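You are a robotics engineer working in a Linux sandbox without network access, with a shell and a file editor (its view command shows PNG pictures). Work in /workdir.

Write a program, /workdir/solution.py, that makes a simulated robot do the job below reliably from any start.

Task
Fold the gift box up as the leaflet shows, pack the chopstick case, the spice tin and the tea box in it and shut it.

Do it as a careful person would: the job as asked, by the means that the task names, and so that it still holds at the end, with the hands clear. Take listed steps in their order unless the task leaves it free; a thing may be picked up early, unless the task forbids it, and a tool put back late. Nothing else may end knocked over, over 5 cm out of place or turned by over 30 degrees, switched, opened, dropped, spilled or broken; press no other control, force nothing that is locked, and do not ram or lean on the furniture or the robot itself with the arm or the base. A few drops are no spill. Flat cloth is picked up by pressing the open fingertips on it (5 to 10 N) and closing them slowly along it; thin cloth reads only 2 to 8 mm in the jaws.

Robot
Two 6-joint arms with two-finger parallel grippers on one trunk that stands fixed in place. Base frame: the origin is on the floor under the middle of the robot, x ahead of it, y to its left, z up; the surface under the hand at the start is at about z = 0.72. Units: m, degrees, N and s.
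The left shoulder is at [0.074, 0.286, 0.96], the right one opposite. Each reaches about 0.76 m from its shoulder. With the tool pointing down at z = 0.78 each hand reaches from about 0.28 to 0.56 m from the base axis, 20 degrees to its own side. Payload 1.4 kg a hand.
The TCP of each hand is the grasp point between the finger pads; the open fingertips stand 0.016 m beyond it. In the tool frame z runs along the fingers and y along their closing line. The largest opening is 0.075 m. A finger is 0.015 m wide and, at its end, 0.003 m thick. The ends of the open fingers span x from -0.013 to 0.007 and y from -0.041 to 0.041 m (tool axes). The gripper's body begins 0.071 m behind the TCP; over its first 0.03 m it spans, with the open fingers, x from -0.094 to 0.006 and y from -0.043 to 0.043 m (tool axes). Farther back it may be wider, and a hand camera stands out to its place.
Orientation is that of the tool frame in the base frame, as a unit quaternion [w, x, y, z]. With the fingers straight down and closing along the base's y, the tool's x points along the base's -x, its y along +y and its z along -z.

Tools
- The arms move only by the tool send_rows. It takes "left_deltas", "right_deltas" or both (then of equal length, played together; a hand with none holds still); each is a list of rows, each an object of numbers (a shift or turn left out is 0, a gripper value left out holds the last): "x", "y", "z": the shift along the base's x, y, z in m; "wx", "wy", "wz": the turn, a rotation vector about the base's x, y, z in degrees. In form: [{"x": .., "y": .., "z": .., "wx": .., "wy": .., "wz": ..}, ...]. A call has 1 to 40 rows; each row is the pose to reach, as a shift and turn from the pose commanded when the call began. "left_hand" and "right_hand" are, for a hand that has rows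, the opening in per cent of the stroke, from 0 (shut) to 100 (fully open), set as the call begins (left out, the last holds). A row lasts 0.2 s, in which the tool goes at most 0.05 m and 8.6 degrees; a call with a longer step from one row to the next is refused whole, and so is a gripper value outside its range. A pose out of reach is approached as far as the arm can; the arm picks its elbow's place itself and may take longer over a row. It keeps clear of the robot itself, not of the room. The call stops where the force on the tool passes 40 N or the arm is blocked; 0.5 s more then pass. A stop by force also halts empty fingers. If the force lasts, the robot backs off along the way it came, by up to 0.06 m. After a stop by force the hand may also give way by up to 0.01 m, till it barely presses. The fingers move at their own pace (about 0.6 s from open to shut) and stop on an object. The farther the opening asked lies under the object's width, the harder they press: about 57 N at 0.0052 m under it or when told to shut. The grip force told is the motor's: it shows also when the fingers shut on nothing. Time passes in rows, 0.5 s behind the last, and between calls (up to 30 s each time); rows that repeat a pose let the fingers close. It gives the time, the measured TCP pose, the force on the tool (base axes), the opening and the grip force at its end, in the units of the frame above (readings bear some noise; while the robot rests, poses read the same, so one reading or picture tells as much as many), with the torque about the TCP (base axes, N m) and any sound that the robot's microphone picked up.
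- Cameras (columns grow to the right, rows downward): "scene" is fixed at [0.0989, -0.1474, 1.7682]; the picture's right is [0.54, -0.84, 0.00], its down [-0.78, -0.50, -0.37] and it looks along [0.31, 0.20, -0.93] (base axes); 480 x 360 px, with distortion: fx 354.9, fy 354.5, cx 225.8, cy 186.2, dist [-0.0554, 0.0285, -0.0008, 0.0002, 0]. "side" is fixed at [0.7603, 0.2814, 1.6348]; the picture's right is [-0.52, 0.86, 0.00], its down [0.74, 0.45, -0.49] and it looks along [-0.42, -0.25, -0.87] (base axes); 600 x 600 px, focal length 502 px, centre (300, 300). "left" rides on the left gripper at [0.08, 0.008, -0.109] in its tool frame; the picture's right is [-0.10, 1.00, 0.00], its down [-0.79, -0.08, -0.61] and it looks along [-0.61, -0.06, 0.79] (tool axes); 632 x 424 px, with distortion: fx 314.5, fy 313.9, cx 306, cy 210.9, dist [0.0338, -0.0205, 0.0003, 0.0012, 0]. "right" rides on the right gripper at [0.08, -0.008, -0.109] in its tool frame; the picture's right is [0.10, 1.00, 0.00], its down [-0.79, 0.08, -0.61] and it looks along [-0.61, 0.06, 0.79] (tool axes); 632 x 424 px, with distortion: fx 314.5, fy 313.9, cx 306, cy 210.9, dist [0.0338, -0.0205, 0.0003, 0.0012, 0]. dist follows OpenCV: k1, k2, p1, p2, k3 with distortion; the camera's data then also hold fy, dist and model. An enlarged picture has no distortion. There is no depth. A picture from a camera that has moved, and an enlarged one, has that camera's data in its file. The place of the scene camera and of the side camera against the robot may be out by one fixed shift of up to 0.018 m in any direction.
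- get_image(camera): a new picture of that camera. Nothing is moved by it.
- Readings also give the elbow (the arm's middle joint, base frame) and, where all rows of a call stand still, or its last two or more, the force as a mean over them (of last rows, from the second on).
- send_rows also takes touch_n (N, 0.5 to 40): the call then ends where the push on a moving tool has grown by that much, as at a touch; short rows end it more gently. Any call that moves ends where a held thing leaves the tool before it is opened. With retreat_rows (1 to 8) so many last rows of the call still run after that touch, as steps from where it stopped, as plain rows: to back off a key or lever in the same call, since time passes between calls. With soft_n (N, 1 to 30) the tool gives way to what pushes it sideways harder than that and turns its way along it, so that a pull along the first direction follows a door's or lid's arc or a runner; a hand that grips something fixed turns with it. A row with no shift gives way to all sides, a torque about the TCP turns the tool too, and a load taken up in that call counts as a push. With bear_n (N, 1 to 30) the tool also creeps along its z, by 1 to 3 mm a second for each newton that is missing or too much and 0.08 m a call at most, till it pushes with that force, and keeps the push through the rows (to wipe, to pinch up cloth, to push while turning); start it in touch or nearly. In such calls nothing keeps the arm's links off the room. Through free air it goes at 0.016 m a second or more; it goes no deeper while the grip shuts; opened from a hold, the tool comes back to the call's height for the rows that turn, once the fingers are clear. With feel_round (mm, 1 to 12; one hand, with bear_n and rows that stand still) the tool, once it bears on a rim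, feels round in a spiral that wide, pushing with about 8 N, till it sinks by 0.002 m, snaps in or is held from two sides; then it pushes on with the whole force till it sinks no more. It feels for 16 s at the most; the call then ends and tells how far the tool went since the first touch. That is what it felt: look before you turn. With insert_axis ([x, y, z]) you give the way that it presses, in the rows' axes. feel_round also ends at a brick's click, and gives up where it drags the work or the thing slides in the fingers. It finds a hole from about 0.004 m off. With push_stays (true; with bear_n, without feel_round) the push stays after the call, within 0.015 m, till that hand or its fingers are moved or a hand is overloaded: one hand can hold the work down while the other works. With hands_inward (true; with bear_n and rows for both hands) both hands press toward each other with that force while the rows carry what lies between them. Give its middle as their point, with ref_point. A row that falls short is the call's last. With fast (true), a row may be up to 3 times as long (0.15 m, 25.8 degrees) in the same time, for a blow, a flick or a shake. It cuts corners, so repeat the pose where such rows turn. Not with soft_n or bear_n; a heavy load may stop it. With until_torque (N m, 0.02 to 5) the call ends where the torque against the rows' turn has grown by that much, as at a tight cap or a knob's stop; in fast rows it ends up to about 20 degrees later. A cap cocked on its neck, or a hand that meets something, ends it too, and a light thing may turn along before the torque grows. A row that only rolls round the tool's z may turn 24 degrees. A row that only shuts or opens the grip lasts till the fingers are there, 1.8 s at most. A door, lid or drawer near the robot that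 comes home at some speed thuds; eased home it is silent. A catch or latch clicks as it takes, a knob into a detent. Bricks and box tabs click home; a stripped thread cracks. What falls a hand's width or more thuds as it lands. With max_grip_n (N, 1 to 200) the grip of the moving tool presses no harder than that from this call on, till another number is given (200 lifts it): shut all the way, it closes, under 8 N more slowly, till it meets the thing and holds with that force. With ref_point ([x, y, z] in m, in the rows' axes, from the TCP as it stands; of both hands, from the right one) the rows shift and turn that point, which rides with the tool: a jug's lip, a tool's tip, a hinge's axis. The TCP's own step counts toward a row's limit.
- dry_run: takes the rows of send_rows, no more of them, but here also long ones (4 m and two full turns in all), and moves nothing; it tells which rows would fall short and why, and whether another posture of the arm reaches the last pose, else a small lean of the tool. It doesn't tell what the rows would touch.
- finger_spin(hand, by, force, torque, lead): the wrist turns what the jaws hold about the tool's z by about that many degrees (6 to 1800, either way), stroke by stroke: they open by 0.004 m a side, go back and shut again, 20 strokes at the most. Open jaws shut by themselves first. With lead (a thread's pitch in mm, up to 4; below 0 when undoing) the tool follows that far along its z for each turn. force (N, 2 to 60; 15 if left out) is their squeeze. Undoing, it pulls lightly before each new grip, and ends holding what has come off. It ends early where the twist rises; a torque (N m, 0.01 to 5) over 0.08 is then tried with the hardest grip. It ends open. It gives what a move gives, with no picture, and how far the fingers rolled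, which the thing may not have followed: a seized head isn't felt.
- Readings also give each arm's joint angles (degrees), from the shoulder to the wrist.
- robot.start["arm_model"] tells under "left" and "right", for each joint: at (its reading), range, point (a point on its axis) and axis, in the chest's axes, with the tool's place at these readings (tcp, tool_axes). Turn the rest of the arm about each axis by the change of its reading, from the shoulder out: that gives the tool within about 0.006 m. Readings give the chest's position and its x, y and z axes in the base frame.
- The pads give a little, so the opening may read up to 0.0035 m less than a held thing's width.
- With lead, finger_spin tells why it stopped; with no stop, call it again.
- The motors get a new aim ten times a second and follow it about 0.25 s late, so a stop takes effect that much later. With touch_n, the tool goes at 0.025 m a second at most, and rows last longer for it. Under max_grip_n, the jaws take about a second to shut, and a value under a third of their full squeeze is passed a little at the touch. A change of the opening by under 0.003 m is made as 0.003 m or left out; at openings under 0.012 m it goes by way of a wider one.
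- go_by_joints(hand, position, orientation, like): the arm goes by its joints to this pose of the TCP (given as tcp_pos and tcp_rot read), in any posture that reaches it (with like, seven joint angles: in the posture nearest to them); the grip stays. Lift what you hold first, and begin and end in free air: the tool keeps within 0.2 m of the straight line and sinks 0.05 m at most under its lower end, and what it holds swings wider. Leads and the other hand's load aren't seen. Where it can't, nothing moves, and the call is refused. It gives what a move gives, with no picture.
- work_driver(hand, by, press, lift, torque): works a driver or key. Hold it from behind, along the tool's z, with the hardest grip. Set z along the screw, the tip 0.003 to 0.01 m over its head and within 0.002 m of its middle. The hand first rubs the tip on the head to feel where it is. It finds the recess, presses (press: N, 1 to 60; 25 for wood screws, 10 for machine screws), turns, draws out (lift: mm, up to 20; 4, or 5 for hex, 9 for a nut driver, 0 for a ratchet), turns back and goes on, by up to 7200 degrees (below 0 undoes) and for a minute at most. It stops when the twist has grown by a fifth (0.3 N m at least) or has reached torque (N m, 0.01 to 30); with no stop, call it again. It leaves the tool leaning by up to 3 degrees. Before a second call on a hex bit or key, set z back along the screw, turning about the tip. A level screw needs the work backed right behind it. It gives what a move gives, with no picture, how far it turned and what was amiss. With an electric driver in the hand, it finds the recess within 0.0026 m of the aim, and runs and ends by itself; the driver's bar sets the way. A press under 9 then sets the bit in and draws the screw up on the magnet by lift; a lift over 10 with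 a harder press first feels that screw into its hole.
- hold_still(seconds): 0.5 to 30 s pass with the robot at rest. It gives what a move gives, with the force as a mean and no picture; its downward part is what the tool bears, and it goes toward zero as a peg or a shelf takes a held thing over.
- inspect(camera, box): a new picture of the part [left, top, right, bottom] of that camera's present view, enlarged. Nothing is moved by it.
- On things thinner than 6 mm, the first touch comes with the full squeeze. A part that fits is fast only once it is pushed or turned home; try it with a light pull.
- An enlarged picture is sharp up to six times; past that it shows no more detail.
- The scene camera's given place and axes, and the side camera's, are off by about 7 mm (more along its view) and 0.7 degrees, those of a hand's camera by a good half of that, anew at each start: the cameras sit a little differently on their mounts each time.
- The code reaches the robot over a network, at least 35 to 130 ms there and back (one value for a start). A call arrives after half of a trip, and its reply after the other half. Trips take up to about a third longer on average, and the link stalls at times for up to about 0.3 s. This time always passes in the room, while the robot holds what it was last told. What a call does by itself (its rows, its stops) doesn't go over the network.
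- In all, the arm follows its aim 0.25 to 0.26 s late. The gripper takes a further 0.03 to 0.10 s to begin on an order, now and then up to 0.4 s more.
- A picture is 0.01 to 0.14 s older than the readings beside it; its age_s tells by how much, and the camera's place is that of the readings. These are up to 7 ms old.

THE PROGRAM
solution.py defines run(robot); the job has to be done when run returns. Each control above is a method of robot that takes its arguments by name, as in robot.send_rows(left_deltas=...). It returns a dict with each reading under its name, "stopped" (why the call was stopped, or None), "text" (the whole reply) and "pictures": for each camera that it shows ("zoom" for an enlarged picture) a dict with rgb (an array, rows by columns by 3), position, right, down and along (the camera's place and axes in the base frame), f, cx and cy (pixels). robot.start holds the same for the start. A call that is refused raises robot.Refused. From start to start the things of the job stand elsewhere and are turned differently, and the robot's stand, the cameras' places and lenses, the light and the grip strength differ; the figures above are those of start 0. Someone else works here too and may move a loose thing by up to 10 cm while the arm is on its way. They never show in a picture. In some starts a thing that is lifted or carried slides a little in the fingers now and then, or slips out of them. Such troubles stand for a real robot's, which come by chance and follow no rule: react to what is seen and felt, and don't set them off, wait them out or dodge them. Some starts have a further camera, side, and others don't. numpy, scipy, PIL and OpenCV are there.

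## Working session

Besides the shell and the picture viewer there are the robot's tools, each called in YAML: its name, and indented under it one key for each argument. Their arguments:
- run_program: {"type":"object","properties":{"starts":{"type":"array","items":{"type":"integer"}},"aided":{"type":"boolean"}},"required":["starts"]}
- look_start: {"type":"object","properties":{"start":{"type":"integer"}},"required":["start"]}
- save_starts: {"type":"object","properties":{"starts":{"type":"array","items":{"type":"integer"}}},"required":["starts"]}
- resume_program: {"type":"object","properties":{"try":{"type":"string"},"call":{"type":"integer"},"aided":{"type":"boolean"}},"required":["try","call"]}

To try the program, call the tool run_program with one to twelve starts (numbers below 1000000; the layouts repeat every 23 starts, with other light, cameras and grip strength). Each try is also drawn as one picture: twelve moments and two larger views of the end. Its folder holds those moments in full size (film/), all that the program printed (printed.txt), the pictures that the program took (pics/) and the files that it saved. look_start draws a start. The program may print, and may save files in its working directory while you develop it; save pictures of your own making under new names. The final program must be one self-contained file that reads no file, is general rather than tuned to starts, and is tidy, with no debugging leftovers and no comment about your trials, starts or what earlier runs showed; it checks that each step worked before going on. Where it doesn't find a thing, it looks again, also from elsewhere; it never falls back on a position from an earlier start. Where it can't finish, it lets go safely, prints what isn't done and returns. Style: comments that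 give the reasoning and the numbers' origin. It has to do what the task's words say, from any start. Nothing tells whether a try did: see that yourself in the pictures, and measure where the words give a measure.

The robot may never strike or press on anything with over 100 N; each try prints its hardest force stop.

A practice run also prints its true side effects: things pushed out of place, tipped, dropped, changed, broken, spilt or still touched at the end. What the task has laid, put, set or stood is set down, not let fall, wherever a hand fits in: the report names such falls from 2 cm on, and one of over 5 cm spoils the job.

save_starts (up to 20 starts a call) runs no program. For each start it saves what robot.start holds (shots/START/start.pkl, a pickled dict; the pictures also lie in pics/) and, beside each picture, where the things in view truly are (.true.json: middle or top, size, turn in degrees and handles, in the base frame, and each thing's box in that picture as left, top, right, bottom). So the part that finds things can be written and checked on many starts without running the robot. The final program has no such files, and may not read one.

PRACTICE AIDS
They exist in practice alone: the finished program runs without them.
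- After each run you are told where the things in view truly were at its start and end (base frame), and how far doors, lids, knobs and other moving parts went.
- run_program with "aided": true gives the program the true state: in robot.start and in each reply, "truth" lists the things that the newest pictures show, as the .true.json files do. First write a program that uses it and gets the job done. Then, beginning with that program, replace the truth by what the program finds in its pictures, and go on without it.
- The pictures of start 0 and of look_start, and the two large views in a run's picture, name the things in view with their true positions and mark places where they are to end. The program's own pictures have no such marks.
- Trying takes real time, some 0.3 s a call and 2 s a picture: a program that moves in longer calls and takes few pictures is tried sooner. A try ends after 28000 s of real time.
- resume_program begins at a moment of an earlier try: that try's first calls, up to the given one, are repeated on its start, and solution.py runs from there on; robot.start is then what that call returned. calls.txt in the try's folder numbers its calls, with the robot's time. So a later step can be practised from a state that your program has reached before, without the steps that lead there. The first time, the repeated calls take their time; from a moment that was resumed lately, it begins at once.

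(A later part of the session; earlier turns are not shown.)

```bash
cd /workdir; sed -i "s/'Worker','Folder'/'Creaser','Closer','Folder'/" src/cmp; src/cmp src_108 | sed -n '/== G.attempt/,$p' | grep -v '^.say' | cut -c1-150 | awk '/^== /{skip=($2=="G.side"||$2=="G.roll"||$2=="G.lock"||$2=="run"||$2=="G.attempt"||$2=="G.drag")} !skip' | head -70
```

```text
== G.presser
-def presser(self, a, p):
+@staticmethod
+def presser(a, p):
== G.walls
-self.doubts = ({'back wall': range(0, 101, 10), 'lid': range(-5, 66, 10)}, {'front wall': range(0, 81, 10)})
+self.doubts = [{'back wall': range(0, 101, 10), 'lid': range(-5, 66, 10)}, {'front wall': range(0, 81, 10)}]
== G.shift
-options, start = ([], self.box.T)
+options, now = ([], self.box.T)
-grip, track = (inv(start) @ self.at((25 * side, -56, 42), (0,), (side,)), [])
+grip, track = (inv(now) @ self.at((25 * side, -56, 42), (0,), (side,)), [])
-B = blend(start, goal, t)
+B = blend(now, goal, t)
== G.pinch_over
-frame = self.box.frames()[panel]
+frame, holder = (self.box.frames()[panel], self.arm[-a.s])
-self.move({a: [behind(-32, 52, 44), behind(0, 52, 38)] + [behind(angle, 52, force=2) for angle in (25, 50, 75, 95, 115)]}, 0.06)
+self.move({a: [behind(-32, 52, 44), behind(0, 52, 38)] + [behind(d, 52, force=2) for d in (25, 50, 75, 95, 115)]}, 0.06)
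-self.move({self.arm[-a.s]: (self.arm[-a.s].wanted, -8 * UP)}, rest=0)
-for angle in (132, 148, 165):
-width = 35 * cos_sin(angle)[1] + 2
-self.move({a: behind(angle, width, force=2)}, 0.08, jaws={a: width / 1000.0}, squeeze=200, rest=10 * (angle == 165))
+self.move({holder: (holder.wanted, -8 * UP)}, rest=0)
+for d in (132, 148, 165):
+opening = 35 * cos_sin(d)[1] + 2
+self.move({a: behind(d, opening, force=2)}, 0.08, jaws={a: opening / 1000.0}, squeeze=200, rest=10 * (d == 165))
== G.ears
-front, back = (f'{SIDE[s]} {end} ear' for end in END.values())
+front, back = (f'{SIDE[s]} {end} ear' for end in ENDS)
== G.clamp
-return self.locate()
+self.locate()
+return
== G.on_tuck
-def on_tuck(self, a, back=0, *angles):
-frame = self.box.posed(angles=dict(zip(('lid', 'tuck flap'), angles))).frames()['tuck flap']
-return frame @ pose(mm(48 * a.s, 262, 0.8), axes((-0.8 * a.s, -0.6, 0), vec(0, 1))) @ pose(-back * UP)
+def on_tuck(self, a, back=0, angles=()):
+frame = self.box.posed(angles=zip(('lid', 'tuck flap'), angles)).frames()['tuck flap']
+return frame @ pose(mm(48 * a.s, 262, CARD / 2), axes((-0.8 * a.s, -0.6, 0), vec(0, 1))) @ pose(-back * UP)
== G.tuck
-path = [self.on_tuck(a, 0, *angles) for angles in np.linspace((lid, tuck), (lid - 8, 105), 18)]
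+path = [self.on_tuck(a, 0, angles) for angles in np.linspace((lid, tuck), (lid - 8, 105), 18)]
-self.move({a: path[:9:-1] + [self.on_tuck(a, 0, lid, 66)]}, spin=25)
+self.move({a: path[:9:-1] + [self.on_tuck(a, 0, (lid, 66))]}, spin=25)
== G.shut
-def touch(panel, r, lid, tuck, pitch, pad, force):
+def touch(panel, r, angles, pitch, pad, force):
-p = apply(self.box.posed(angles={'lid': lid, 'tuck flap': tuck}).frames()[panel], mm(0, 227.6 + r))
+p = apply(self.box.posed(angles=zip(('lid', 'tuck flap'), angles)).frames()[panel], mm(0, 227.6 + r))
-return touch('tuck flap', 36, lid, tuck, max(lid - 33, (100 - tuck) / 6, 0), width / 2 + 1, force)
+return touch('tuck flap', 36, (lid, tuck), max(lid - 33, (100 - tuck) / 6, 0), width / 2 + 1, force)
-return touch('lid', -35, lid, 0, pitch, -width / 2, force)
+return touch('lid', -35, (lid,), pitch, -width / 2, force)
-lid, tuck = (self.box.angle['lid'], self.box.angle['tuck flap'])
-self.reach(a, (face(lid, tuck - 25, 56, 0) if lid < 70 else top(60, 0, 48, 0))[0], 0.056)
+tilt, fold = (self.box.angle['lid'], self.box.angle['tuck flap'])
+self.reach(a, (face(tilt, fold - 25, 56, 0) if tilt < 70 else top(60, 0, 48, 0))[0], 0.056)
-if lid < 70:
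-ridge = min(lid + 4, 45)
-follow(56, *(face(*m) for m in np.linspace((lid, tuck, 56, 0), (ridge, 112, 56, 2), 8)))
+if tilt < 70:
+ridge = min(tilt + 4, 45)
+follow(56, *(face(*m) for m in np.linspace((tilt, fold, 56, 0), (ridge, 112, 56, 2), 8)))
== Arm.laden
+@property
+def laden(self):
+return self.load is not None and self.width > self.load.width - 0.006
```

run_program:
  starts: [115,116,117,118,119,120,121,122,106,107,108,114]
  aided: true

```text
start 115: the program ran to its end; ended at 1083 s after 499 calls; force stops 0; side effects: none; picture: runs/109_start115/film.png
truly, at the start (base frame, m): gift box middle [0.45, -0.078, 0.721], turned 14.0 degrees; chopstick case middle [0.241, 0.301, 0.728], turned 122.0 degrees; gift box inside top [0.449, -0.075, 0.722], turned 14.0 degrees; spice tin middle [0.323, -0.272, 0.729], turned -18.0 degrees; tea box middle [0.417, -0.412, 0.729], turned -19.0 degrees; gift box left lid wing middle [0.306, 0.066, 0.721], turned to 0.0 degrees (shut 90.0, open 0.0); gift box left back ear middle [0.32, -0.022, 0.721], turned to 0.0 degrees (shut 90.0, open 0.0); gift box left wall top middle [0.299, -0.115, 0.721], turned to 0.0 degrees (shut 90.0, open 0.0); gift box left outer wall middle [0.331, -0.107, 0.721], turned to -0.0 degrees (shut 90.0, open 0.0); gift box left inner wall middle [0.267, -0.123, 0.721], turned to 0.0 degrees (shut 90.0, open 0.0); gift box lid middle [0.409, 0.09, 0.721], turned to -0.0 degrees (shut 90.0, open 0.0); gift box back wall middle [0.429, 0.006, 0.721], turned to -0.0 degrees (shut 90.0, open 0.0); gift box tuck flap middle [0.389, 0.17, 0.721], turned to -0.0 degrees (shut 90.0, open 0.0); gift box left front ear middle [0.36, -0.188, 0.721], turned to -0.0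 degrees (shut 90.0, open 0.0); gift box right lid wing middle [0.512, 0.116, 0.721], turned to 0.0 degrees (shut 90.0, open 0.0); gift box right back ear middle [0.54, 0.031, 0.721], turned to 0.0 degrees (shut 90.0, open 0.0)
truly, at the end (base frame, m): gift box middle [0.416, 0.004, 0.721], turned -92.0 degrees; chopstick case middle [0.425, 0.002, 0.748], turned 92.0 degrees; gift box inside top [0.42, 0.004, 0.722], turned -92.0 degrees; spice tin middle [0.415, 0.031, 0.731], turned -1.0 degrees; tea box middle [0.403, -0.03, 0.731], turned 5.0 degrees
truly, parts that move: gift box left lid wing turns from 90 (shut) to 0 (open) degrees: 0 at the start, 0 to 172 on the way, 95.3 at the end; gift box left back ear turns from 90 (shut) to 0 (open) degrees: 0 at the start, -5.5 to 157.3 on the way, 89.5 at the end; gift box left wall top turns from 90 (shut) to 0 (open) degrees: 0 at the start, 0 to 103.8 on the way, 88.6 at the end; gift box left outer wall turns from 90 (shut) to 0 (open) degrees: -0 at the start, -0 to 90.4 on the way, 89.6 at the end; gift box left inner wall turns from 90 (shut) to 0 (open) degrees: 0 at the start, 0 to 108.2 on the way, 91.5 at the end; gift box lid turns from 90 (shut) to 0 (open) degrees: -0 at the start, -25.5 to 87.1 on the way, 83.3 at the end; gift box back wall turns from 90 (shut) to 0 (open) degrees: -0 at the start, -0 to 142.1 on the way, 89.4 at the end; gift box tuck flap turns from 90 (shut) to 0 (open) degrees: -0 at the start, -0 to 123.5 on the way, 95.3 at the end

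start 116: the program ran to its end; ended at 1175 s after 500 calls; force stops 0; side effects: none; picture: runs/109_start116/film.png
truly, at the start (base frame, m): gift box middle [0.495, -0.05, 0.721], turned 31.0 degrees; chopstick case middle [0.486, 0.221, 0.728], turned -20.0 degrees; gift box inside top [0.493, -0.046, 0.722], turned 31.0 degrees; spice tin middle [0.547, -0.363, 0.729], turned -9.0 degrees; tea box middle [0.386, -0.374, 0.729], turned -160.0 degrees; gift box left lid wing middle [0.314, 0.044, 0.721], turned to 0.0 degrees (shut 90.0, open 0.0); gift box lid middle [0.405, 0.098, 0.721], turned to -0.0 degrees (shut 90.0, open 0.0); gift box tuck flap middle [0.362, 0.169, 0.721], turned to -0.0 degrees (shut 90.0, open 0.0); gift box left back ear middle [0.354, -0.036, 0.721], turned to 0.0 degrees (shut 90.0, open 0.0); gift box back wall middle [0.449, 0.025, 0.721], turned to -0.0 degrees (shut 90.0, open 0.0); gift box right lid wing middle [0.495, 0.154, 0.721], turned to 0.0 degrees (shut 90.0, open 0.0); gift box left outer wall middle [0.39, -0.113, 0.721], turned to -0.0 degrees (shut 90.0, open 0.0); gift box left wall top middle [0.362, -0.13, 0.721], turned to 0.0 degrees (shut 90.0, open 0.0); gift box left inner wall middle [0.334, -0.147, 0.721], turned to 0.0 degrees (shut 90.0, open 0.0); gift box right back ear middle [0.547, 0.082, 0.721], turned to 0.0 degrees (shut 90.0, open 0.0); gift box left front ear middle [0.442, -0.182, 0.721], turned to -0.0 degrees (shut 90.0, open 0.0)
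truly, at the end (base frame, m): gift box middle [0.418, 0.011, 0.721], turned -86.0 degrees; chopstick case middle [0.428, 0.014, 0.748], turned -87.0 degrees; gift box inside top [0.422, 0.011, 0.722], turned -86.0 degrees; spice tin middle [0.425, 0.045, 0.731], turned 2.0 degrees; tea box middle [0.42, -0.017, 0.731], turned -176.0 degrees
truly, parts that move: gift box left lid wing turns from 90 (shut) to 0 (open) degrees: 0 at the start, 0 to 165.1 on the way, 91.3 at the end; gift box lid turns from 90 (shut) to 0 (open) degrees: -0 at the start, -25.2 to 91.5 on the way, 91.5 at the end; gift box tuck flap turns from 90 (shut) to 0 (open) degrees: -0 at the start, -0 to 122.8 on the way, 88.1 at the end; gift box left back ear turns from 90 (shut) to 0 (open) degrees: 0 at the start, -5.9 to 157.1 on the way, 89.5 at the end; gift box back wall turns from 90 (shut) to 0 (open) degrees: -0 at the start, -0 to 142.3 on the way, 90.7 at the end; gift box right lid wing turns from 90 (shut) to 0 (open) degrees: 0 at the start, -4.6 to 167.9 on the way, 92.4 at the end; gift box left outer wall turns from 90 (shut) to 0 (open) degrees: -0 at the start, -0 to 90.4 on the way, 89.6 at the end; gift box left wall top turns from 90 (shut) to 0 (open) degrees: 0 at the start, 0 to 103.8 on the way, 87.9 at the end

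start 117: the program ran to its end; ended at 1084 s after 469 calls; force stops 0; side effects: none; picture: runs/109_start117/film.png
truly, at the start (base frame, m): gift box middle [0.433, -0.024, 0.721], turned -174.0 degrees; chopstick case middle [0.48, 0.209, 0.728], turned 40.0 degrees; gift box inside top [0.433, -0.028, 0.722], turned -174.0 degrees; spice tin middle [0.451, -0.385, 0.729], turned -95.0 degrees; tea box middle [0.365, -0.458, 0.729], turned 43.0 degrees; gift box right front ear middle [0.311, 0.048, 0.721], turned to -0.0 degrees (shut 90.0, open 0.0); gift box right lid wing middle [0.348, -0.209, 0.721], turned to 0.0 degrees (shut 90.0, open 0.0); gift box right wall top middle [0.279, -0.042, 0.721], turned to 0.0 degrees (shut 90.0, open 0.0); gift box right inner wall middle [0.246, -0.045, 0.721], turned to 0.0 degrees (shut 90.0, open 0.0); gift box right outer wall middle [0.312, -0.038, 0.721], turned to -0.0 degrees (shut 90.0, open 0.0); gift box right back ear middle [0.33, -0.122, 0.721], turned to 0.0 degrees (shut 90.0, open 0.0); gift box front wall middle [0.423, 0.062, 0.721], turned to 0.0 degrees (shut 90.0, open 0.0); gift box tuck flap middle [0.462, -0.278, 0.721], turned to -0.0 degrees (shut 90.0, open 0.0); gift box lid middle [0.453, -0.196, 0.721], turned to -0.0 degrees (shut 90.0, open 0.0); gift box back wall middle [0.443, -0.111, 0.721], turned to -0.0 degrees (shut 90.0, open 0.0); gift box left front ear middle [0.536, 0.074, 0.721], turned to -0.0 degrees (shut 90.0, open 0.0)
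truly, at the end (base frame, m): gift box middle [0.407, -0.002, 0.721], turned -90.0 degrees; chopstick case middle [0.423, -0.004, 0.748], turned -89.0 degrees; gift box inside top [0.411, -0.002, 0.722], turned -90.0 degrees; spice tin middle [0.407, 0.026, 0.731], turned 0.0 degrees; tea box middle [0.414, -0.036, 0.731], turned 1.0 degrees
truly, parts that move: gift box right front ear turns from 90 (shut) to 0 (open) degrees: -0 at the start, -19.1 to 166.9 on the way, 89.5 at the end; gift box right lid wing turns from 90 (shut) to 0 (open) degrees: 0 at the start, 0 to 172 on the way, 95.6 at the end; gift box right wall top turns from 90 (shut) to 0 (open) degrees: 0 at the start, 0 to 103.6 on the way, 88 at the end; gift box right inner wall turns from 90 (shut) to 0 (open) degrees: 0 at the start, 0 to 106.5 on the way, 92 at the end; gift box right outer wall turns from 90 (shut) to 0 (open) degrees: -0 at the start, -0 to 90.4 on the way, 89.6 at the end; gift box right back ear turns from 90 (shut) to 0 (open) degrees: 0 at the start, -3.8 to 159.6 on the way, 89.5 at the end; gift box front wall turns from 90 (shut) to 0 (open) degrees: 0 at the start, 0 to 149 on the way, 89.4 at the end; gift box tuck flap turns from 90 (shut) to 0 (open) degrees: -0 at the start, -0 to 118.9 on the way, 88.1 at the end

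start 118: the program ran to its end; ended at 1125 s after 489 calls; force stops 0; side effects: none; picture: runs/109_start118/film.png
truly, at the start (base frame, m): gift box middle [0.449, 0.077, 0.721], turned -137.0 degrees; chopstick case middle [0.574, 0.401, 0.728], turned -34.0 degrees; gift box inside top [0.451, 0.074, 0.722], turned -137.0 degrees; spice tin middle [0.441, -0.386, 0.729], turned 38.0 degrees; tea box middle [0.389, -0.174, 0.729], turned -84.0 degrees; gift box front wall middle [0.39, 0.141, 0.721], turned to 0.0 degrees (shut 90.0, open 0.0); gift box right front ear middle [0.308, 0.064, 0.721], turned to -0.0 degrees (shut 90.0, open 0.0); gift box right back ear middle [0.423, -0.062, 0.721], turned to 0.0 degrees (shut 90.0, open 0.0); gift box right inner wall middle [0.31, -0.05, 0.721], turned to 0.0 degrees (shut 90.0, open 0.0); gift box right lid wing middle [0.489, -0.123, 0.721], turned to 0.0 degrees (shut 90.0, open 0.0); gift box right wall top middle [0.334, -0.028, 0.721], turned to 0.0 degrees (shut 90.0, open 0.0); gift box right outer wall middle [0.359, -0.005, 0.721], turned to -0.0 degrees (shut 90.0, open 0.0); gift box left front ear middle [0.474, 0.217, 0.721], turned to -0.0 degrees (shut 90.0, open 0.0); gift box left outer wall middle [0.539, 0.16, 0.721], turned to -0.0 degrees (shut 90.0, open 0.0); gift box back wall middle [0.508, 0.013, 0.721], turned to -0.0 degrees (shut 90.0, open 0.0); gift box left wall top middle [0.563, 0.182, 0.721], turned to 0.0 degrees (shut 90.0, open 0.0)
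truly, at the end (base frame, m): gift box middle [0.412, 0.006, 0.721], turned -91.0 degrees; chopstick case middle [0.42, 0.006, 0.748], turned -89.0 degrees; gift box inside top [0.416, 0.006, 0.722], turned -91.0 degrees; spice tin middle [0.414, 0.037, 0.731], turned 0.0 degrees; tea box middle [0.417, -0.025, 0.731], turned 179.0 degrees
truly, parts that move: gift box front wall turns from 90 (shut) to 0 (open) degrees: 0 at the start, 0 to 148.3 on the way, 89.4 at the end; gift box right front ear turns from 90 (shut) to 0 (open) degrees: -0 at the start, -17.1 to 166.3 on the way, 89.5 at the end; gift box right back ear turns from 90 (shut) to 0 (open) degrees: 0 at the start, -5.4 to 160.7 on the way, 89.5 at the end; gift box right inner wall turns from 90 (shut) to 0 (open) degrees: 0 at the start, 0 to 108.5 on the way, 91.8 at the end; gift box right lid wing turns from 90 (shut) to 0 (open) degrees: 0 at the start, 0 to 165.2 on the way, 91.3 at the end; gift box right wall top turns from 90 (shut) to 0 (open) degrees: 0 at the start, 0 to 103.8 on the way, 88.2 at the end; gift box right outer wall turns from 90 (shut) to 0 (open) degrees: -0 at the start, -0.1 to 90.4 on the way, 89.6 at the end; gift box left front ear turns from 90 (shut) to 0 (open) degrees: -0 at the start, -17.1 to 166.4 on the way, 89.5 at the end

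start 119: the program ran to its end; ended at 1129 s after 517 calls; force stops 0; side effects: none; picture: runs/109_start119/film.png
truly, at the start (base frame, m): gift box middle [0.332, 0.069, 0.721], turned -90.0 degrees; chopstick case middle [0.431, 0.337, 0.728], turned 170.0 degrees; gift box inside top [0.336, 0.069, 0.722], turned -90.0 degrees; spice tin middle [0.288, -0.252, 0.729], turned 9.0 degrees; tea box middle [0.471, -0.228, 0.729], turned 17.0 degrees; gift box left outer wall middle [0.333, 0.191, 0.721], turned to -0.0 degrees (shut 90.0, open 0.0); gift box back wall middle [0.419, 0.068, 0.721], turned to -0.0 degrees (shut 90.0, open 0.0); gift box left back ear middle [0.418, 0.182, 0.721], turned to 0.0 degrees (shut 90.0, open 0.0); gift box left wall top middle [0.333, 0.224, 0.721], turned to 0.0 degrees (shut 90.0, open 0.0); gift box left front ear middle [0.247, 0.182, 0.721], turned to -0.0 degrees (shut 90.0, open 0.0); gift box front wall middle [0.246, 0.069, 0.721], turned to 0.0 degrees (shut 90.0, open 0.0); gift box right inner wall middle [0.332, -0.119, 0.721], turned to 0.0 degrees (shut 90.0, open 0.0); gift box left inner wall middle [0.333, 0.257, 0.721], turned to 0.0 degrees (shut 90.0, open 0.0); gift box right wall top middle [0.332, -0.087, 0.721], turned to 0.0 degrees (shut 90.0, open 0.0); gift box left lid wing middle [0.507, 0.174, 0.721], turned to 0.0 degrees (shut 90.0, open 0.0); gift box lid middle [0.505, 0.068, 0.721], turned to -0.0 degrees (shut 90.0, open 0.0)
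truly, at the end (base frame, m): gift box middle [0.394, -0.001, 0.721], turned -95.0 degrees; chopstick case middle [0.398, -0.006, 0.748], turned 85.0 degrees; gift box inside top [0.398, -0.002, 0.722], turned -95.0 degrees; spice tin middle [0.4, 0.029, 0.731], turned -4.0 degrees; tea box middle [0.389, -0.034, 0.731], turned -5.0 degrees
truly, parts that move: gift box left outer wall turns from 90 (shut) to 0 (open) degrees: -0 at the start, -0 to 90.4 on the way, 89.6 at the end; gift box back wall turns from 90 (shut) to 0 (open) degrees: -0 at the start, -0.1 to 141.3 on the way, 90.7 at the end; gift box left back ear turns from 90 (shut) to 0 (open) degrees: 0 at the start, -4.5 to 158.9 on the way, 89.5 at the end; gift box left wall top turns from 90 (shut) to 0 (open) degrees: 0 at the start, -0.1 to 103.4 on the way, 87.6 at the end; gift box left front ear turns from 90 (shut) to 0 (open) degrees: -0 at the start, -20.8 to 166.2 on the way, 89.5 at the end; gift box front wall turns from 90 (shut) to 0 (open) degrees: 0 at the start, 0 to 149.7 on the way, 89.4 at the end; gift box right inner wall turns from 90 (shut) to 0 (open) degrees: 0 at the start, 0 to 108.4 on the way, 90.1 at the end; gift box left inner wall turns from 90 (shut) to 0 (open) degrees: 0 at the start, 0 to 106.1 on the way, 92.5 at the end

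start 120: the program ran to its end; ended at 1199 s after 529 calls; force stops 0; side effects: none; picture: runs/109_start120/film.png
truly, at the start (base frame, m): gift box middle [0.355, -0.066, 0.721], turned -177.0 degrees; chopstick case middle [0.447, 0.12, 0.728], turned 0.0 degrees; gift box inside top [0.356, -0.07, 0.722], turned -177.0 degrees; spice tin middle [0.294, -0.393, 0.729], turned -86.0 degrees; tea box middle [0.413, -0.488, 0.729], turned 20.0 degrees; gift box right front ear middle [0.238, 0.014, 0.721], turned to -0.0 degrees (shut 90.0, open 0.0); gift box front wall middle [0.351, 0.021, 0.721], turned to 0.0 degrees (shut 90.0, open 0.0); gift box right outer wall middle [0.233, -0.072, 0.721], turned to -0.0 degrees (shut 90.0, open 0.0); gift box right lid wing middle [0.258, -0.245, 0.721], turned to 0.0 degrees (shut 90.0, open 0.0); gift box right wall top middle [0.2, -0.074, 0.721], turned to -0.0 degrees (shut 90.0, open 0.0); gift box right inner wall middle [0.167, -0.075, 0.721], turned to -0.0 degrees (shut 90.0, open 0.0); gift box tuck flap middle [0.368, -0.321, 0.721], turned to -0.0 degrees (shut 90.0, open 0.0); gift box lid middle [0.364, -0.239, 0.721], turned to -0.0 degrees (shut 90.0, open 0.0); gift box right back ear middle [0.246, -0.157, 0.721], turned to 0.0 degrees (shut 90.0, open 0.0); gift box left front ear middle [0.464, 0.025, 0.721], turned to -0.0 degrees (shut 90.0, open 0.0); gift box back wall middle [0.36, -0.153, 0.721], turned to -0.0 degrees (shut 90.0, open 0.0)
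truly, at the end (base frame, m): gift box middle [0.405, -0.001, 0.721], turned -93.0 degrees; chopstick case middle [0.41, 0.0, 0.748], turned -92.0 degrees; gift box inside top [0.409, -0.001, 0.722], turned -93.0 degrees; spice tin middle [0.412, 0.032, 0.731], turned -4.0 degrees; tea box middle [0.404, -0.033, 0.731], turned -4.0 degrees
truly, parts that move: gift box right front ear turns from 90 (shut) to 0 (open) degrees: -0 at the start, -17 to 165.8 on the way, 89.5 at the end; gift box front wall turns from 90 (shut) to 0 (open) degrees: 0 at the start, -0.1 to 148.3 on the way, 89.4 at the end; gift box right outer wall turns from 90 (shut) to 0 (open) degrees: -0 at the start, -0 to 90.4 on the way, 89.6 at the end; gift box right lid wing turns from 90 (shut) to 0 (open) degrees: 0 at the start, 0 to 169.5 on the way, 93.5 at the end; gift box right wall top turns from 90 (shut) to 0 (open) degrees: -0 at the start, -0 to 103.8 on the way, 88 at the end; gift box right inner wall turns from 90 (shut) to 0 (open) degrees: -0 at the start, -0 to 108.2 on the way, 92 at the end; gift box tuck flap turns from 90 (shut) to 0 (open) degrees: -0 at the start, -0 to 117.8 on the way, 88.1 at the end; gift box lid turns from 90 (shut) to 0 (open) degrees: -0 at the start, -24.6 to 91.5 on the way, 91.5 at the end

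start 121: the program ran to its end; ended at 1202 s after 541 calls; force stops 0; side effects: none; picture: runs/109_start121/film.png
truly, at the start (base frame, m): gift box middle [0.535, 0.062, 0.721], turned 64.0 degrees; chopstick case middle [0.534, 0.348, 0.728], turned -128.0 degrees; gift box inside top [0.531, 0.063, 0.722], turned 64.0 degrees; spice tin middle [0.404, -0.322, 0.729], turned 117.0 degrees; tea box middle [0.478, -0.229, 0.729], turned -178.0 degrees; gift box lid middle [0.38, 0.137, 0.721], turned to -0.0 degrees (shut 90.0, open 0.0); gift box right lid wing middle [0.425, 0.233, 0.721], turned to 0.0 degrees (shut 90.0, open 0.0); gift box tuck flap middle [0.305, 0.174, 0.721], turned to -0.0 degrees (shut 90.0, open 0.0); gift box left inner wall middle [0.453, -0.108, 0.721], turned to 0.0 degrees (shut 90.0, open 0.0); gift box back wall middle [0.457, 0.1, 0.721], turned to -0.0 degrees (shut 90.0, open 0.0); gift box left wall top middle [0.467, -0.078, 0.721], turned to 0.0 degrees (shut 90.0, open 0.0); gift box right back ear middle [0.508, 0.201, 0.721], turned to 0.0 degrees (shut 90.0, open 0.0); gift box left lid wing middle [0.332, 0.043, 0.721], turned to 0.0 degrees (shut 90.0, open 0.0); gift box left back ear middle [0.409, -0.003, 0.721], turned to 0.0 degrees (shut 90.0, open 0.0); gift box left outer wall middle [0.482, -0.048, 0.721], turned to -0.0 degrees (shut 90.0, open 0.0); gift box right outer wall middle [0.588, 0.171, 0.721], turned to -0.0 degrees (shut 90.0, open 0.0)
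truly, at the end (base frame, m): gift box middle [0.395, -0.003, 0.721], turned -81.0 degrees; chopstick case middle [0.402, -0.003, 0.748], turned 100.0 degrees; gift box inside top [0.399, -0.002, 0.722], turned -81.0 degrees; spice tin middle [0.393, 0.024, 0.731], turned -171.0 degrees; tea box middle [0.401, -0.038, 0.731], turned -170.0 degrees; gift box left wall top middle [0.382, 0.085, 0.783], turned to 88.6 degrees (shut 90.0, open 0.0)
truly, parts that move: gift box lid turns from 90 (shut) to 0 (open) degrees: -0 at the start, -25.4 to 91.5 on the way, 91.5 at the end; gift box right lid wing turns from 90 (shut) to 0 (open) degrees: 0 at the start, -5.5 to 169.5 on the way, 93.6 at the end; gift box tuck flap turns from 90 (shut) to 0 (open) degrees: -0 at the start, -0 to 123.6 on the way, 88.1 at the end; gift box left inner wall turns from 90 (shut) to 0 (open) degrees: 0 at the start, 0 to 103.7 on the way, 91.5 at the end; gift box back wall turns from 90 (shut) to 0 (open) degrees: -0 at the start, -0 to 142.1 on the way, 90.7 at the end; gift box left wall top turns from 90 (shut) to 0 (open) degrees: 0 at the start, -0.1 to 103.8 on the way, 88.6 at the end; gift box right back ear turns from 90 (shut) to 0 (open) degrees: 0 at the start, -5.5 to 162 on the way, 89.5 at the end; gift box left lid wing turns from 90 (shut) to 0 (open) degrees: 0 at the start, 0 to 168 on the way, 93.2 at the end

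start 122: the program ran to its end; ended at 1170 s after 510 calls; force stops 0; side effects: none; picture: runs/109_start122/film.png
truly, at the start (base frame, m): gift box middle [0.429, -0.045, 0.721], turned -125.0 degrees; chopstick case middle [0.494, 0.314, 0.728], turned 161.0 degrees; gift box inside top [0.433, -0.047, 0.722], turned -125.0 degrees; spice tin middle [0.351, -0.319, 0.729], turned 116.0 degrees; tea box middle [0.598, -0.392, 0.729], turned 30.0 degrees; gift box right inner wall middle [0.321, -0.199, 0.721], turned to 0.0 degrees (shut 90.0, open 0.0); gift box right wall top middle [0.34, -0.172, 0.721], turned to 0.0 degrees (shut 90.0, open 0.0); gift box right back ear middle [0.434, -0.186, 0.721], turned to 0.0 degrees (shut 90.0, open 0.0); gift box right outer wall middle [0.359, -0.145, 0.721], turned to -0.0 degrees (shut 90.0, open 0.0); gift box front wall middle [0.358, 0.005, 0.721], turned to 0.0 degrees (shut 90.0, open 0.0); gift box left front ear middle [0.424, 0.097, 0.721], turned to -0.0 degrees (shut 90.0, open 0.0); gift box right lid wing middle [0.511, -0.231, 0.721], turned to 0.0 degrees (shut 90.0, open 0.0); gift box right front ear middle [0.294, -0.089, 0.721], turned to -0.0 degrees (shut 90.0, open 0.0); gift box back wall middle [0.501, -0.095, 0.721], turned to -0.0 degrees (shut 90.0, open 0.0); gift box left outer wall middle [0.499, 0.055, 0.721], turned to -0.0 degrees (shut 90.0, open 0.0); gift box left wall top middle [0.518, 0.082, 0.721], turned to 0.0 degrees (shut 90.0, open 0.0)
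truly, at the end (base frame, m): gift box middle [0.415, 0.0, 0.721], turned -92.0 degrees; chopstick case middle [0.424, 0.001, 0.748], turned 88.0 degrees; gift box inside top [0.419, 0.0, 0.722], turned -92.0 degrees; spice tin middle [0.418, 0.028, 0.731], turned 178.0 degrees; tea box middle [0.415, -0.033, 0.731], turned -3.0 degrees
truly, parts that move: gift box right inner wall turns from 90 (shut) to 0 (open) degrees: 0 at the start, -0.1 to 105.4 on the way, 92.2 at the end; gift box right wall top turns from 90 (shut) to 0 (open) degrees: 0 at the start, -0.1 to 103.9 on the way, 87.9 at the end; gift box right back ear turns from 90 (shut) to 0 (open) degrees: 0 at the start, -4.7 to 159.1 on the way, 89.5 at the end; gift box right outer wall turns from 90 (shut) to 0 (open) degrees: -0 at the start, -0.1 to 90.4 on the way, 89.6 at the end; gift box front wall turns from 90 (shut) to 0 (open) degrees: 0 at the start, 0 to 147.6 on the way, 89.4 at the end; gift box left front ear turns from 90 (shut) to 0 (open) degrees: -0 at the start, -13.9 to 167.8 on the way, 89.5 at the end; gift box right lid wing turns from 90 (shut) to 0 (open) degrees: 0 at the start, 0 to 167.3 on the way, 91.8 at the end; gift box right front ear turns from 90 (shut) to 0 (open) degrees: -0 at the start, -13.9 to 166.4 on the way, 89.5 at the end

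start 106: the program ran to its end; ended at 1204 s after 516 calls; force stops 0; side effects: none; picture: runs/109_start106/film.png
truly, at the start (base frame, m): gift box middle [0.49, 0.027, 0.721], turned 40.0 degrees; chopstick case middle [0.591, 0.422, 0.728], turned 3.0 degrees; gift box inside top [0.487, 0.03, 0.722], turned 40.0 degrees; spice tin middle [0.582, -0.237, 0.729], turned -108.0 degrees; tea box middle [0.685, -0.31, 0.729], turned 72.0 degrees; gift box left lid wing middle [0.296, 0.092, 0.721], turned to 0.0 degrees (shut 90.0, open 0.0); gift box lid middle [0.378, 0.159, 0.721], turned to -0.0 degrees (shut 90.0, open 0.0); gift box tuck flap middle [0.325, 0.222, 0.721], turned to -0.0 degrees (shut 90.0, open 0.0); gift box left back ear middle [0.348, 0.019, 0.721], turned to 0.0 degrees (shut 90.0, open 0.0); gift box back wall middle [0.433, 0.094, 0.721], turned to -0.0 degrees (shut 90.0, open 0.0); gift box right lid wing middle [0.458, 0.228, 0.721], turned to 0.0 degrees (shut 90.0, open 0.0); gift box left outer wall middle [0.396, -0.052, 0.721], turned to -0.0 degrees (shut 90.0, open 0.0); gift box left wall top middle [0.371, -0.073, 0.721], turned to -0.0 degrees (shut 90.0, open 0.0); gift box right back ear middle [0.521, 0.165, 0.721], turned to 0.0 degrees (shut 90.0, open 0.0); gift box left inner wall middle [0.346, -0.094, 0.721], turned to -0.0 degrees (shut 90.0, open 0.0); gift box right outer wall middle [0.583, 0.105, 0.721], turned to -0.0 degrees (shut 90.0, open 0.0)
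truly, at the end (base frame, m): gift box middle [0.404, -0.003, 0.721], turned -89.0 degrees; chopstick case middle [0.409, -0.003, 0.748], turned -87.0 degrees; gift box inside top [0.408, -0.003, 0.722], turned -89.0 degrees; spice tin middle [0.404, 0.028, 0.731], turned -179.0 degrees; tea box middle [0.408, -0.033, 0.731], turned 1.0 degrees
truly, parts that move: gift box left lid wing turns from 90 (shut) to 0 (open) degrees: 0 at the start, 0 to 172 on the way, 97.4 at the end; gift box lid turns from 90 (shut) to 0 (open) degrees: -0 at the start, -28.4 to 91.5 on the way, 91.5 at the end; gift box tuck flap turns from 90 (shut) to 0 (open) degrees: -0 at the start, -0 to 113.8 on the way, 88.1 at the end; gift box left back ear turns from 90 (shut) to 0 (open) degrees: 0 at the start, -6.6 to 155.7 on the way, 89.5 at the end; gift box back wall turns from 90 (shut) to 0 (open) degrees: -0 at the start, -0 to 143.6 on the way, 90.7 at the end; gift box right lid wing turns from 90 (shut) to 0 (open) degrees: 0 at the start, 0 to 169.8 on the way, 94.1 at the end; gift box left outer wall turns from 90 (shut) to 0 (open) degrees: -0 at the start, -1.4 to 90.4 on the way, 89.6 at the end; gift box left wall top turns from 90 (shut) to 0 (open) degrees: -0 at the start, -0 to 103.7 on the way, 89.4 at the end

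start 107: the program ran to its end; ended at 1276 s after 539 calls; force stops 0; side effects: none; picture: runs/109_start107/film.png
truly, at the start (base frame, m): gift box middle [0.475, -0.102, 0.721], turned 91.0 degrees; chopstick case middle [0.307, 0.097, 0.728], turned -177.0 degrees; gift box inside top [0.471, -0.102, 0.722], turned 91.0 degrees; spice tin middle [0.384, -0.432, 0.729], turned -134.0 degrees; tea box middle [0.539, -0.422, 0.729], turned -163.0 degrees; gift box right lid wing middle [0.299, 0.0, 0.721], turned to 0.0 degrees (shut 90.0, open 0.0); gift box left back ear middle [0.393, -0.217, 0.721], turned to 0.0 degrees (shut 90.0, open 0.0); gift box left lid wing middle [0.304, -0.212, 0.721], turned to 0.0 degrees (shut 90.0, open 0.0); gift box right back ear middle [0.387, 0.009, 0.721], turned to 0.0 degrees (shut 90.0, open 0.0); gift box lid middle [0.303, -0.106, 0.721], turned to -0.0 degrees (shut 90.0, open 0.0); gift box tuck flap middle [0.22, -0.108, 0.721], turned to -0.0 degrees (shut 90.0, open 0.0); gift box left inner wall middle [0.48, -0.29, 0.721], turned to 0.0 degrees (shut 90.0, open 0.0); gift box left wall top middle [0.479, -0.257, 0.721], turned to 0.0 degrees (shut 90.0, open 0.0); gift box back wall middle [0.388, -0.104, 0.721], turned to -0.0 degrees (shut 90.0, open 0.0); gift box left outer wall middle [0.478, -0.224, 0.721], turned to -0.0 degrees (shut 90.0, open 0.0); gift box right outer wall middle [0.473, 0.02, 0.721], turned to -0.0 degrees (shut 90.0, open 0.0)
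truly, at the end (base frame, m): gift box middle [0.426, 0.005, 0.721], turned -89.0 degrees; chopstick case middle [0.43, 0.005, 0.748], turned 91.0 degrees; gift box inside top [0.43, 0.005, 0.722], turned -89.0 degrees; spice tin middle [0.423, 0.032, 0.731], turned -179.0 degrees; tea box middle [0.429, -0.029, 0.731], turned -179.0 degrees
truly, parts that move: gift box right lid wing turns from 90 (shut) to 0 (open) degrees: 0 at the start, 0 to 168.4 on the way, 93 at the end; gift box left back ear turns from 90 (shut) to 0 (open) degrees: 0 at the start, -4.6 to 158.8 on the way, 89.5 at the end; gift box left lid wing turns from 90 (shut) to 0 (open) degrees: 0 at the start, -4.9 to 168.1 on the way, 93.2 at the end; gift box right back ear turns from 90 (shut) to 0 (open) degrees: 0 at the start, -4.6 to 156.5 on the way, 89.5 at the end; gift box lid turns from 90 (shut) to 0 (open) degrees: -0 at the start, -22.4 to 91.5 on the way, 91.5 at the end; gift box tuck flap turns from 90 (shut) to 0 (open) degrees: -0 at the start, -0 to 121.7 on the way, 88.1 at the end; gift box left inner wall turns from 90 (shut) to 0 (open) degrees: 0 at the start, 0 to 109.1 on the way, 92.4 at the end; gift box left wall top turns from 90 (shut) to 0 (open) degrees: 0 at the start, 0 to 103.9 on the way, 87.7 at the end

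start 108: the program ran to its end; ended at 1079 s after 493 calls; force stops 0; side effects: none; picture: runs/109_start108/film.png
truly, at the start (base frame, m): gift box middle [0.444, -0.075, 0.721], turned 44.0 degrees; chopstick case middle [0.449, 0.325, 0.728], turned -9.0 degrees; gift box inside top [0.441, -0.072, 0.722], turned 44.0 degrees; spice tin middle [0.435, -0.403, 0.729], turned -22.0 degrees; tea box middle [0.526, -0.336, 0.729], turned -86.0 degrees; gift box lid middle [0.325, 0.05, 0.721], turned to -0.0 degrees (shut 90.0, open 0.0); gift box tuck flap middle [0.268, 0.11, 0.721], turned to -0.0 degrees (shut 90.0, open 0.0); gift box right lid wing middle [0.401, 0.124, 0.721], turned to 0.0 degrees (shut 90.0, open 0.0); gift box back wall middle [0.384, -0.012, 0.721], turned to -0.0 degrees (shut 90.0, open 0.0); gift box left lid wing middle [0.248, -0.022, 0.721], turned to 0.0 degrees (shut 90.0, open 0.0); gift box right back ear middle [0.467, 0.065, 0.721], turned to 0.0 degrees (shut 90.0, open 0.0); gift box left back ear middle [0.303, -0.091, 0.721], turned to 0.0 degrees (shut 90.0, open 0.0); gift box right outer wall middle [0.533, 0.009, 0.721], turned to -0.0 degrees (shut 90.0, open 0.0); gift box left inner wall middle [0.308, -0.205, 0.721], turned to 0.0 degrees (shut 90.0, open 0.0); gift box left wall top middle [0.332, -0.182, 0.721], turned to 0.0 degrees (shut 90.0, open 0.0); gift box left outer wall middle [0.356, -0.159, 0.721], turned to -0.0 degrees (shut 90.0, open 0.0)
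truly, at the end (base frame, m): gift box middle [0.411, -0.001, 0.721], turned -95.0 degrees; chopstick case middle [0.423, 0.0, 0.748], turned -91.0 degrees; gift box inside top [0.415, -0.001, 0.722], turned -95.0 degrees; spice tin middle [0.416, 0.031, 0.731], turned -5.0 degrees; tea box middle [0.401, -0.028, 0.731], turned 3.0 degrees
truly, parts that move: gift box lid turns from 90 (shut) to 0 (open) degrees: -0 at the start, -21.3 to 91.5 on the way, 91.5 at the end; gift box tuck flap turns from 90 (shut) to 0 (open) degrees: -0 at the start, -0 to 119.9 on the way, 88.1 at the end; gift box right lid wing turns from 90 (shut) to 0 (open) degrees: 0 at the start, -4.8 to 169.5 on the way, 92.8 at the end; gift box back wall turns from 90 (shut) to 0 (open) degrees: -0 at the start, -0 to 139.4 on the way, 90.7 at the end; gift box left lid wing turns from 90 (shut) to 0 (open) degrees: 0 at the start, 0 to 167.2 on the way, 92 at the end; gift box right back ear turns from 90 (shut) to 0 (open) degrees: 0 at the start, -2.4 to 163.5 on the way, 89.5 at the end; gift box left back ear turns from 90 (shut) to 0 (open) degrees: 0 at the start, -2.4 to 153.3 on the way, 89.5 at the end; gift box right outer wall turns from 90 (shut) to 0 (open) degrees: -0 at the start, -0 to 90.4 on the way, 89.6 at the end

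start 114: the program ran to its end; ended at 1132 s after 524 calls; force stops 0; side effects: none; picture: runs/109_start114/film.png
truly, at the start (base frame, m): gift box middle [0.404, 0.079, 0.721], turned 179.0 degrees; chopstick case middle [0.383, 0.356, 0.728], turned 117.0 degrees; gift box inside top [0.404, 0.075, 0.722], turned 179.0 degrees; spice tin middle [0.348, -0.297, 0.729], turned 100.0 degrees; tea box middle [0.525, -0.253, 0.729], turned 178.0 degrees; gift box right front ear middle [0.292, 0.166, 0.721], turned to -0.0 degrees (shut 90.0, open 0.0); gift box right outer wall middle [0.282, 0.08, 0.721], turned to -0.0 degrees (shut 90.0, open 0.0); gift box right wall top middle [0.249, 0.081, 0.721], turned to -0.0 degrees (shut 90.0, open 0.0); gift box front wall middle [0.405, 0.165, 0.721], turned to 0.0 degrees (shut 90.0, open 0.0); gift box right inner wall middle [0.216, 0.081, 0.721], turned to -0.0 degrees (shut 90.0, open 0.0); gift box right lid wing middle [0.296, -0.094, 0.721], turned to 0.0 degrees (shut 90.0, open 0.0); gift box right back ear middle [0.29, -0.005, 0.721], turned to 0.0 degrees (shut 90.0, open 0.0); gift box back wall middle [0.403, -0.008, 0.721], turned to -0.0 degrees (shut 90.0, open 0.0); gift box lid middle [0.402, -0.094, 0.721], turned to -0.0 degrees (shut 90.0, open 0.0); gift box tuck flap middle [0.401, -0.177, 0.721], turned to -0.0 degrees (shut 90.0, open 0.0); gift box left front ear middle [0.518, 0.163, 0.721], turned to -0.0 degrees (shut 90.0, open 0.0)
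truly, at the end (base frame, m): gift box middle [0.413, -0.004, 0.721], turned -93.0 degrees; chopstick case middle [0.421, -0.002, 0.748], turned 87.0 degrees; gift box inside top [0.417, -0.004, 0.722], turned -93.0 degrees; spice tin middle [0.415, 0.026, 0.731], turned 177.0 degrees; tea box middle [0.417, -0.034, 0.731], turned 177.0 degrees
truly, parts that move: gift box right front ear turns from 90 (shut) to 0 (open) degrees: -0 at the start, -11.8 to 167.3 on the way, 89.5 at the end; gift box right outer wall turns from 90 (shut) to 0 (open) degrees: -0 at the start, -0 to 90.4 on the way, 89.6 at the end; gift box right wall top turns from 90 (shut) to 0 (open) degrees: -0 at the start, -0 to 103.8 on the way, 87.1 at the end; gift box front wall turns from 90 (shut) to 0 (open) degrees: 0 at the start, 0 to 146.6 on the way, 89.4 at the end; gift box right inner wall turns from 90 (shut) to 0 (open) degrees: -0 at the start, -0 to 109 on the way, 92.9 at the end; gift box right lid wing turns from 90 (shut) to 0 (open) degrees: 0 at the start, 0 to 167.5 on the way, 92.7 at the end; gift box right back ear turns from 90 (shut) to 0 (open) degrees: 0 at the start, -6.4 to 161.3 on the way, 89.5 at the end; gift box back wall turns from 90 (shut) to 0 (open) degrees: -0 at the start, -0 to 143.3 on the way, 90.7 at the end
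```

```bash
cd /workdir; src/s | cut -c1-420
```

```text
106: cal=45 edges=141 walls=170 ears=259 side=299 sides=335 pack=418 wings=475 tuck=494 shut=516 
107: cal=45 edges=175 walls=204 ears=294 side=333 sides=381 pack=441 wings=497 tuck=517 shut=539 
108: cal=45 edges=141 walls=170 ears=258 side=299 sides=333 pack=393 wings=451 tuck=471 shut=493 
114: cal=45 <edges: the spice tin has been moved> edges=162 walls=191 ears=281 side=323 <side: the box has been moved> sides=365 pack=424 wings=482 tuck=502 shut=524 
115: cal=45 edges=133 walls=162 ears=252 side=292 sides=327 pack=387 wings=445 tuck=477 shut=499 
116: cal=51 edges=147 walls=176 ears=266 side=306 sides=340 pack=400 wings=458 tuck=478 shut=500 
117: cal=45 edges=121 walls=150 ears=239 side=279 sides=313 pack=373 wings=429 tuck=449 shut=469 
118: cal=45 edges=122 walls=151 ears=239 side=279 sides=313 pack=391 wings=448 tuck=467 shut=489 
119: cal=45 edges=168 walls=197 ears=287 side=327 sides=361 pack=421 wings=478 tuck=497 shut=517 
120: cal=48 edges=163 walls=192 ears=282 side=321 sides=355 pack=432 wings=490 tuck=509 shut=529 
121: cal=45 edges=184 walls=213 ears=303 side=342 sides=376 pack=439 wings=497 tuck=519 shut=541 
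122: cal=46 edges=161 walls=190 ears=280 side=319 sides=353 pack=414 wings=470 tuck=490 shut=510 
```

```bash
cd /workdir; cp -r src src_109; for s in 115 108; do echo "== $s"; sed -n '/CHECKPOINT sides/,/CHECKPOINT pack/p' runs/109_start$s/out.txt | cut -c1-130 | sed -n '/packed/,$p'; done; tail -12 runs/109_start115/out.txt | cut -c1-150; for d in runs/109_start*; do echo ${d: -3} $(grep -h packed $d/out.txt | cut -c8-) $(grep locate $d/out.txt | tail -1 | grep -o 'lid [0-9/]*'); done
```

```text
== 115
packed [-28.9 2.2 20. ]
#348 spot tea box 0.83 53 0.74 [0. 2. 1.]
#351 spot tea box 0.89 46 0.43 [-0. 0. 1.]
width 45.40
#357 taken R [416 -17 29] e[1 1 1] w45
#358 locate 172 0.81 err [1. -0.4 0.8]
slide 29 0.91 [-5.4 -0.1 -1.8] [0. -0.8 -0.3]
#360 over R [33 -5 78] e[2 -5 -5] w45
#363 put R [31 -5 5] e[-1 0 1] w54
#366 locate 172 0.81 err [1. -0.3 0.8]
#367 spot tea box 0.72 44 0.94 [1. -0. 1.]
packed [32.4 -1.6 20. ]
#368 spot chopstick case 0.69 86 0.99 [2. 1. 0.]
#371 spot chopstick case 0.52 78 0.67 [2. -1. 0.]
width 27.50
#377 taken L [-370 -33 30] e[0 2 1] w28
#378 locate 174 0.82 err [1.1 -0.2 0.6]
slide 36 0.77 [0.2 -0.4 -0.6] [0. -1.5 -0.5]
#380 over L [1 6 82] e[3 -2 -3] w28
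#383 put L [-2 9 28] e[0 1 1] w35
#386 locate 174 0.82 err [1. -0.3 0.8]
#387 spot chopstick case 0.82 46 0.62 [0. 0. 0.]
packed [-0.6 10.2 37. ]
CHECKPOINT pack 387 t=806 01:47:53
== 108
packed [-30.5 1.8 20. ]
#354 spot tea box 0.90 58 0.83 [2. 1. 1.]
#357 spot tea box 0.90 63 0.72 [3. 1. 1.]
width 45.20
#363 taken R [454 128 29] e[0 1 1] w45
#364 locate 206 0.67 err [-0.6 -0. 0.4]
slide 28 0.82 [-1.7 0.5 -1.9] [-0. -0.6 0.1]
#366 over R [32 -5 77] e[1 -6 -6] w45
#369 put R [29 -1 4] e[-2 0 0] w54
#372 locate 202 0.65 err [-0.4 -0. 0.4]
#373 spot tea box 0.75 45 0.96 [0. -0. 0.]
packed [28.8 2.9 20. ]
#374 spot chopstick case 0.73 90 0.98 [-3. -2. 0.]
#377 spot chopstick case 0.75 69 0.55 [-3. 2. 0.]
width 27.60
#383 taken L [-369 45 29] e[-1 2 0] w28
#384 locate 202 0.65 err [-0.3 -0.1 0.4]
slide 41 0.89 [-2.5 -0. -1.5] [-0. -1.3 0.2]
#386 over L [-3 5 82] e[-1 -3 -3] w28
#389 put L [-2 12 29] e[3 4 3] w36
#392 locate 197 0.63 err [-0.4 -0.1 0.4]
#393 spot chopstick case 0.75 61 0.81 [0. -1. 0.]
packed [-0.3 10.9 37. ]
CHECKPOINT pack 393 t=828 01:48:45
#477 locate 460 0.76 err [1.7 1.1 0.8] lid -7 tf 53
CHECKPOINT tuck 477 t=1021 01:52:34
#481 locate 122 0.59 err [1.2 0.1 0.2] rlw 101/96
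#482 close R [0 53 166] e[2 -4 3] w56
#483 close R [0 46 158] e[1 -6 -4] w49
#484 close R [0 12 139] e[1 5 1] w38
#485 close R [-1 -11 119] e[1 0 1] w38
#486 close R [0 -31 81] e[1 -3 -4] w38
#487 close R [-2 -28 85] e[-1 7 0] w38
#488 close R [0 -33 73] e[1 10 11] w48
#499 locate 315 0.75 err [1.3 -0.1 0.4] lid 89 tf 90 llw 96 rlw 101
CHECKPOINT shut 499 t=1082 01:53:43
106 [-31.6 1.1 20. ] [28.9 2.7 20. ] [-0.3 5. 37. ] lid 90
107 [-28.1 0.9 20. ] [31.7 2.5 20. ] [-0.9 4.3 37. ] lid 90
108 [-30.5 1.8 20. ] [28.8 2.9 20. ] [-0.3 10.9 37. ] lid 89
114 [-28.1 2.6 20. ] [30.5 6.9 20. ] [-1.5 7.2 37. ] lid 87
115 [-28.9 2.2 20. ] [32.4 -1.6 20. ] [-0.6 10.2 37. ] lid 89
116 [-32.8 7.7 20. ] [29.9 -0.4 20. ] [-0.2 9. 37. ] lid 90
117 [-29.5 -5.6 20. ] [32. -2.5 20. ] [0.4 6.4 37. ] lid 90
118 [-31. -0.1 20. ] [31.7 2.9 20. ] [-0.1 7. 37. ] lid 90
119 [-31. -0.5 20. ] [32.1 -1.2 20. ] [3.7 3.9 37. ] lid 90
120 [-31.2 4. 20. ] [33.8 1.7 20. ] [-0.1 5.2 37. ] lid 90
121 [-28.6 0.5 20. ] [33. -1.6 20. ] [-0.4 4.8 37. ] lid 90
122 [-26.9 0.8 20. ] [32.6 -0.7 20. ] [-1.1 7.6 37. ] lid 91
```

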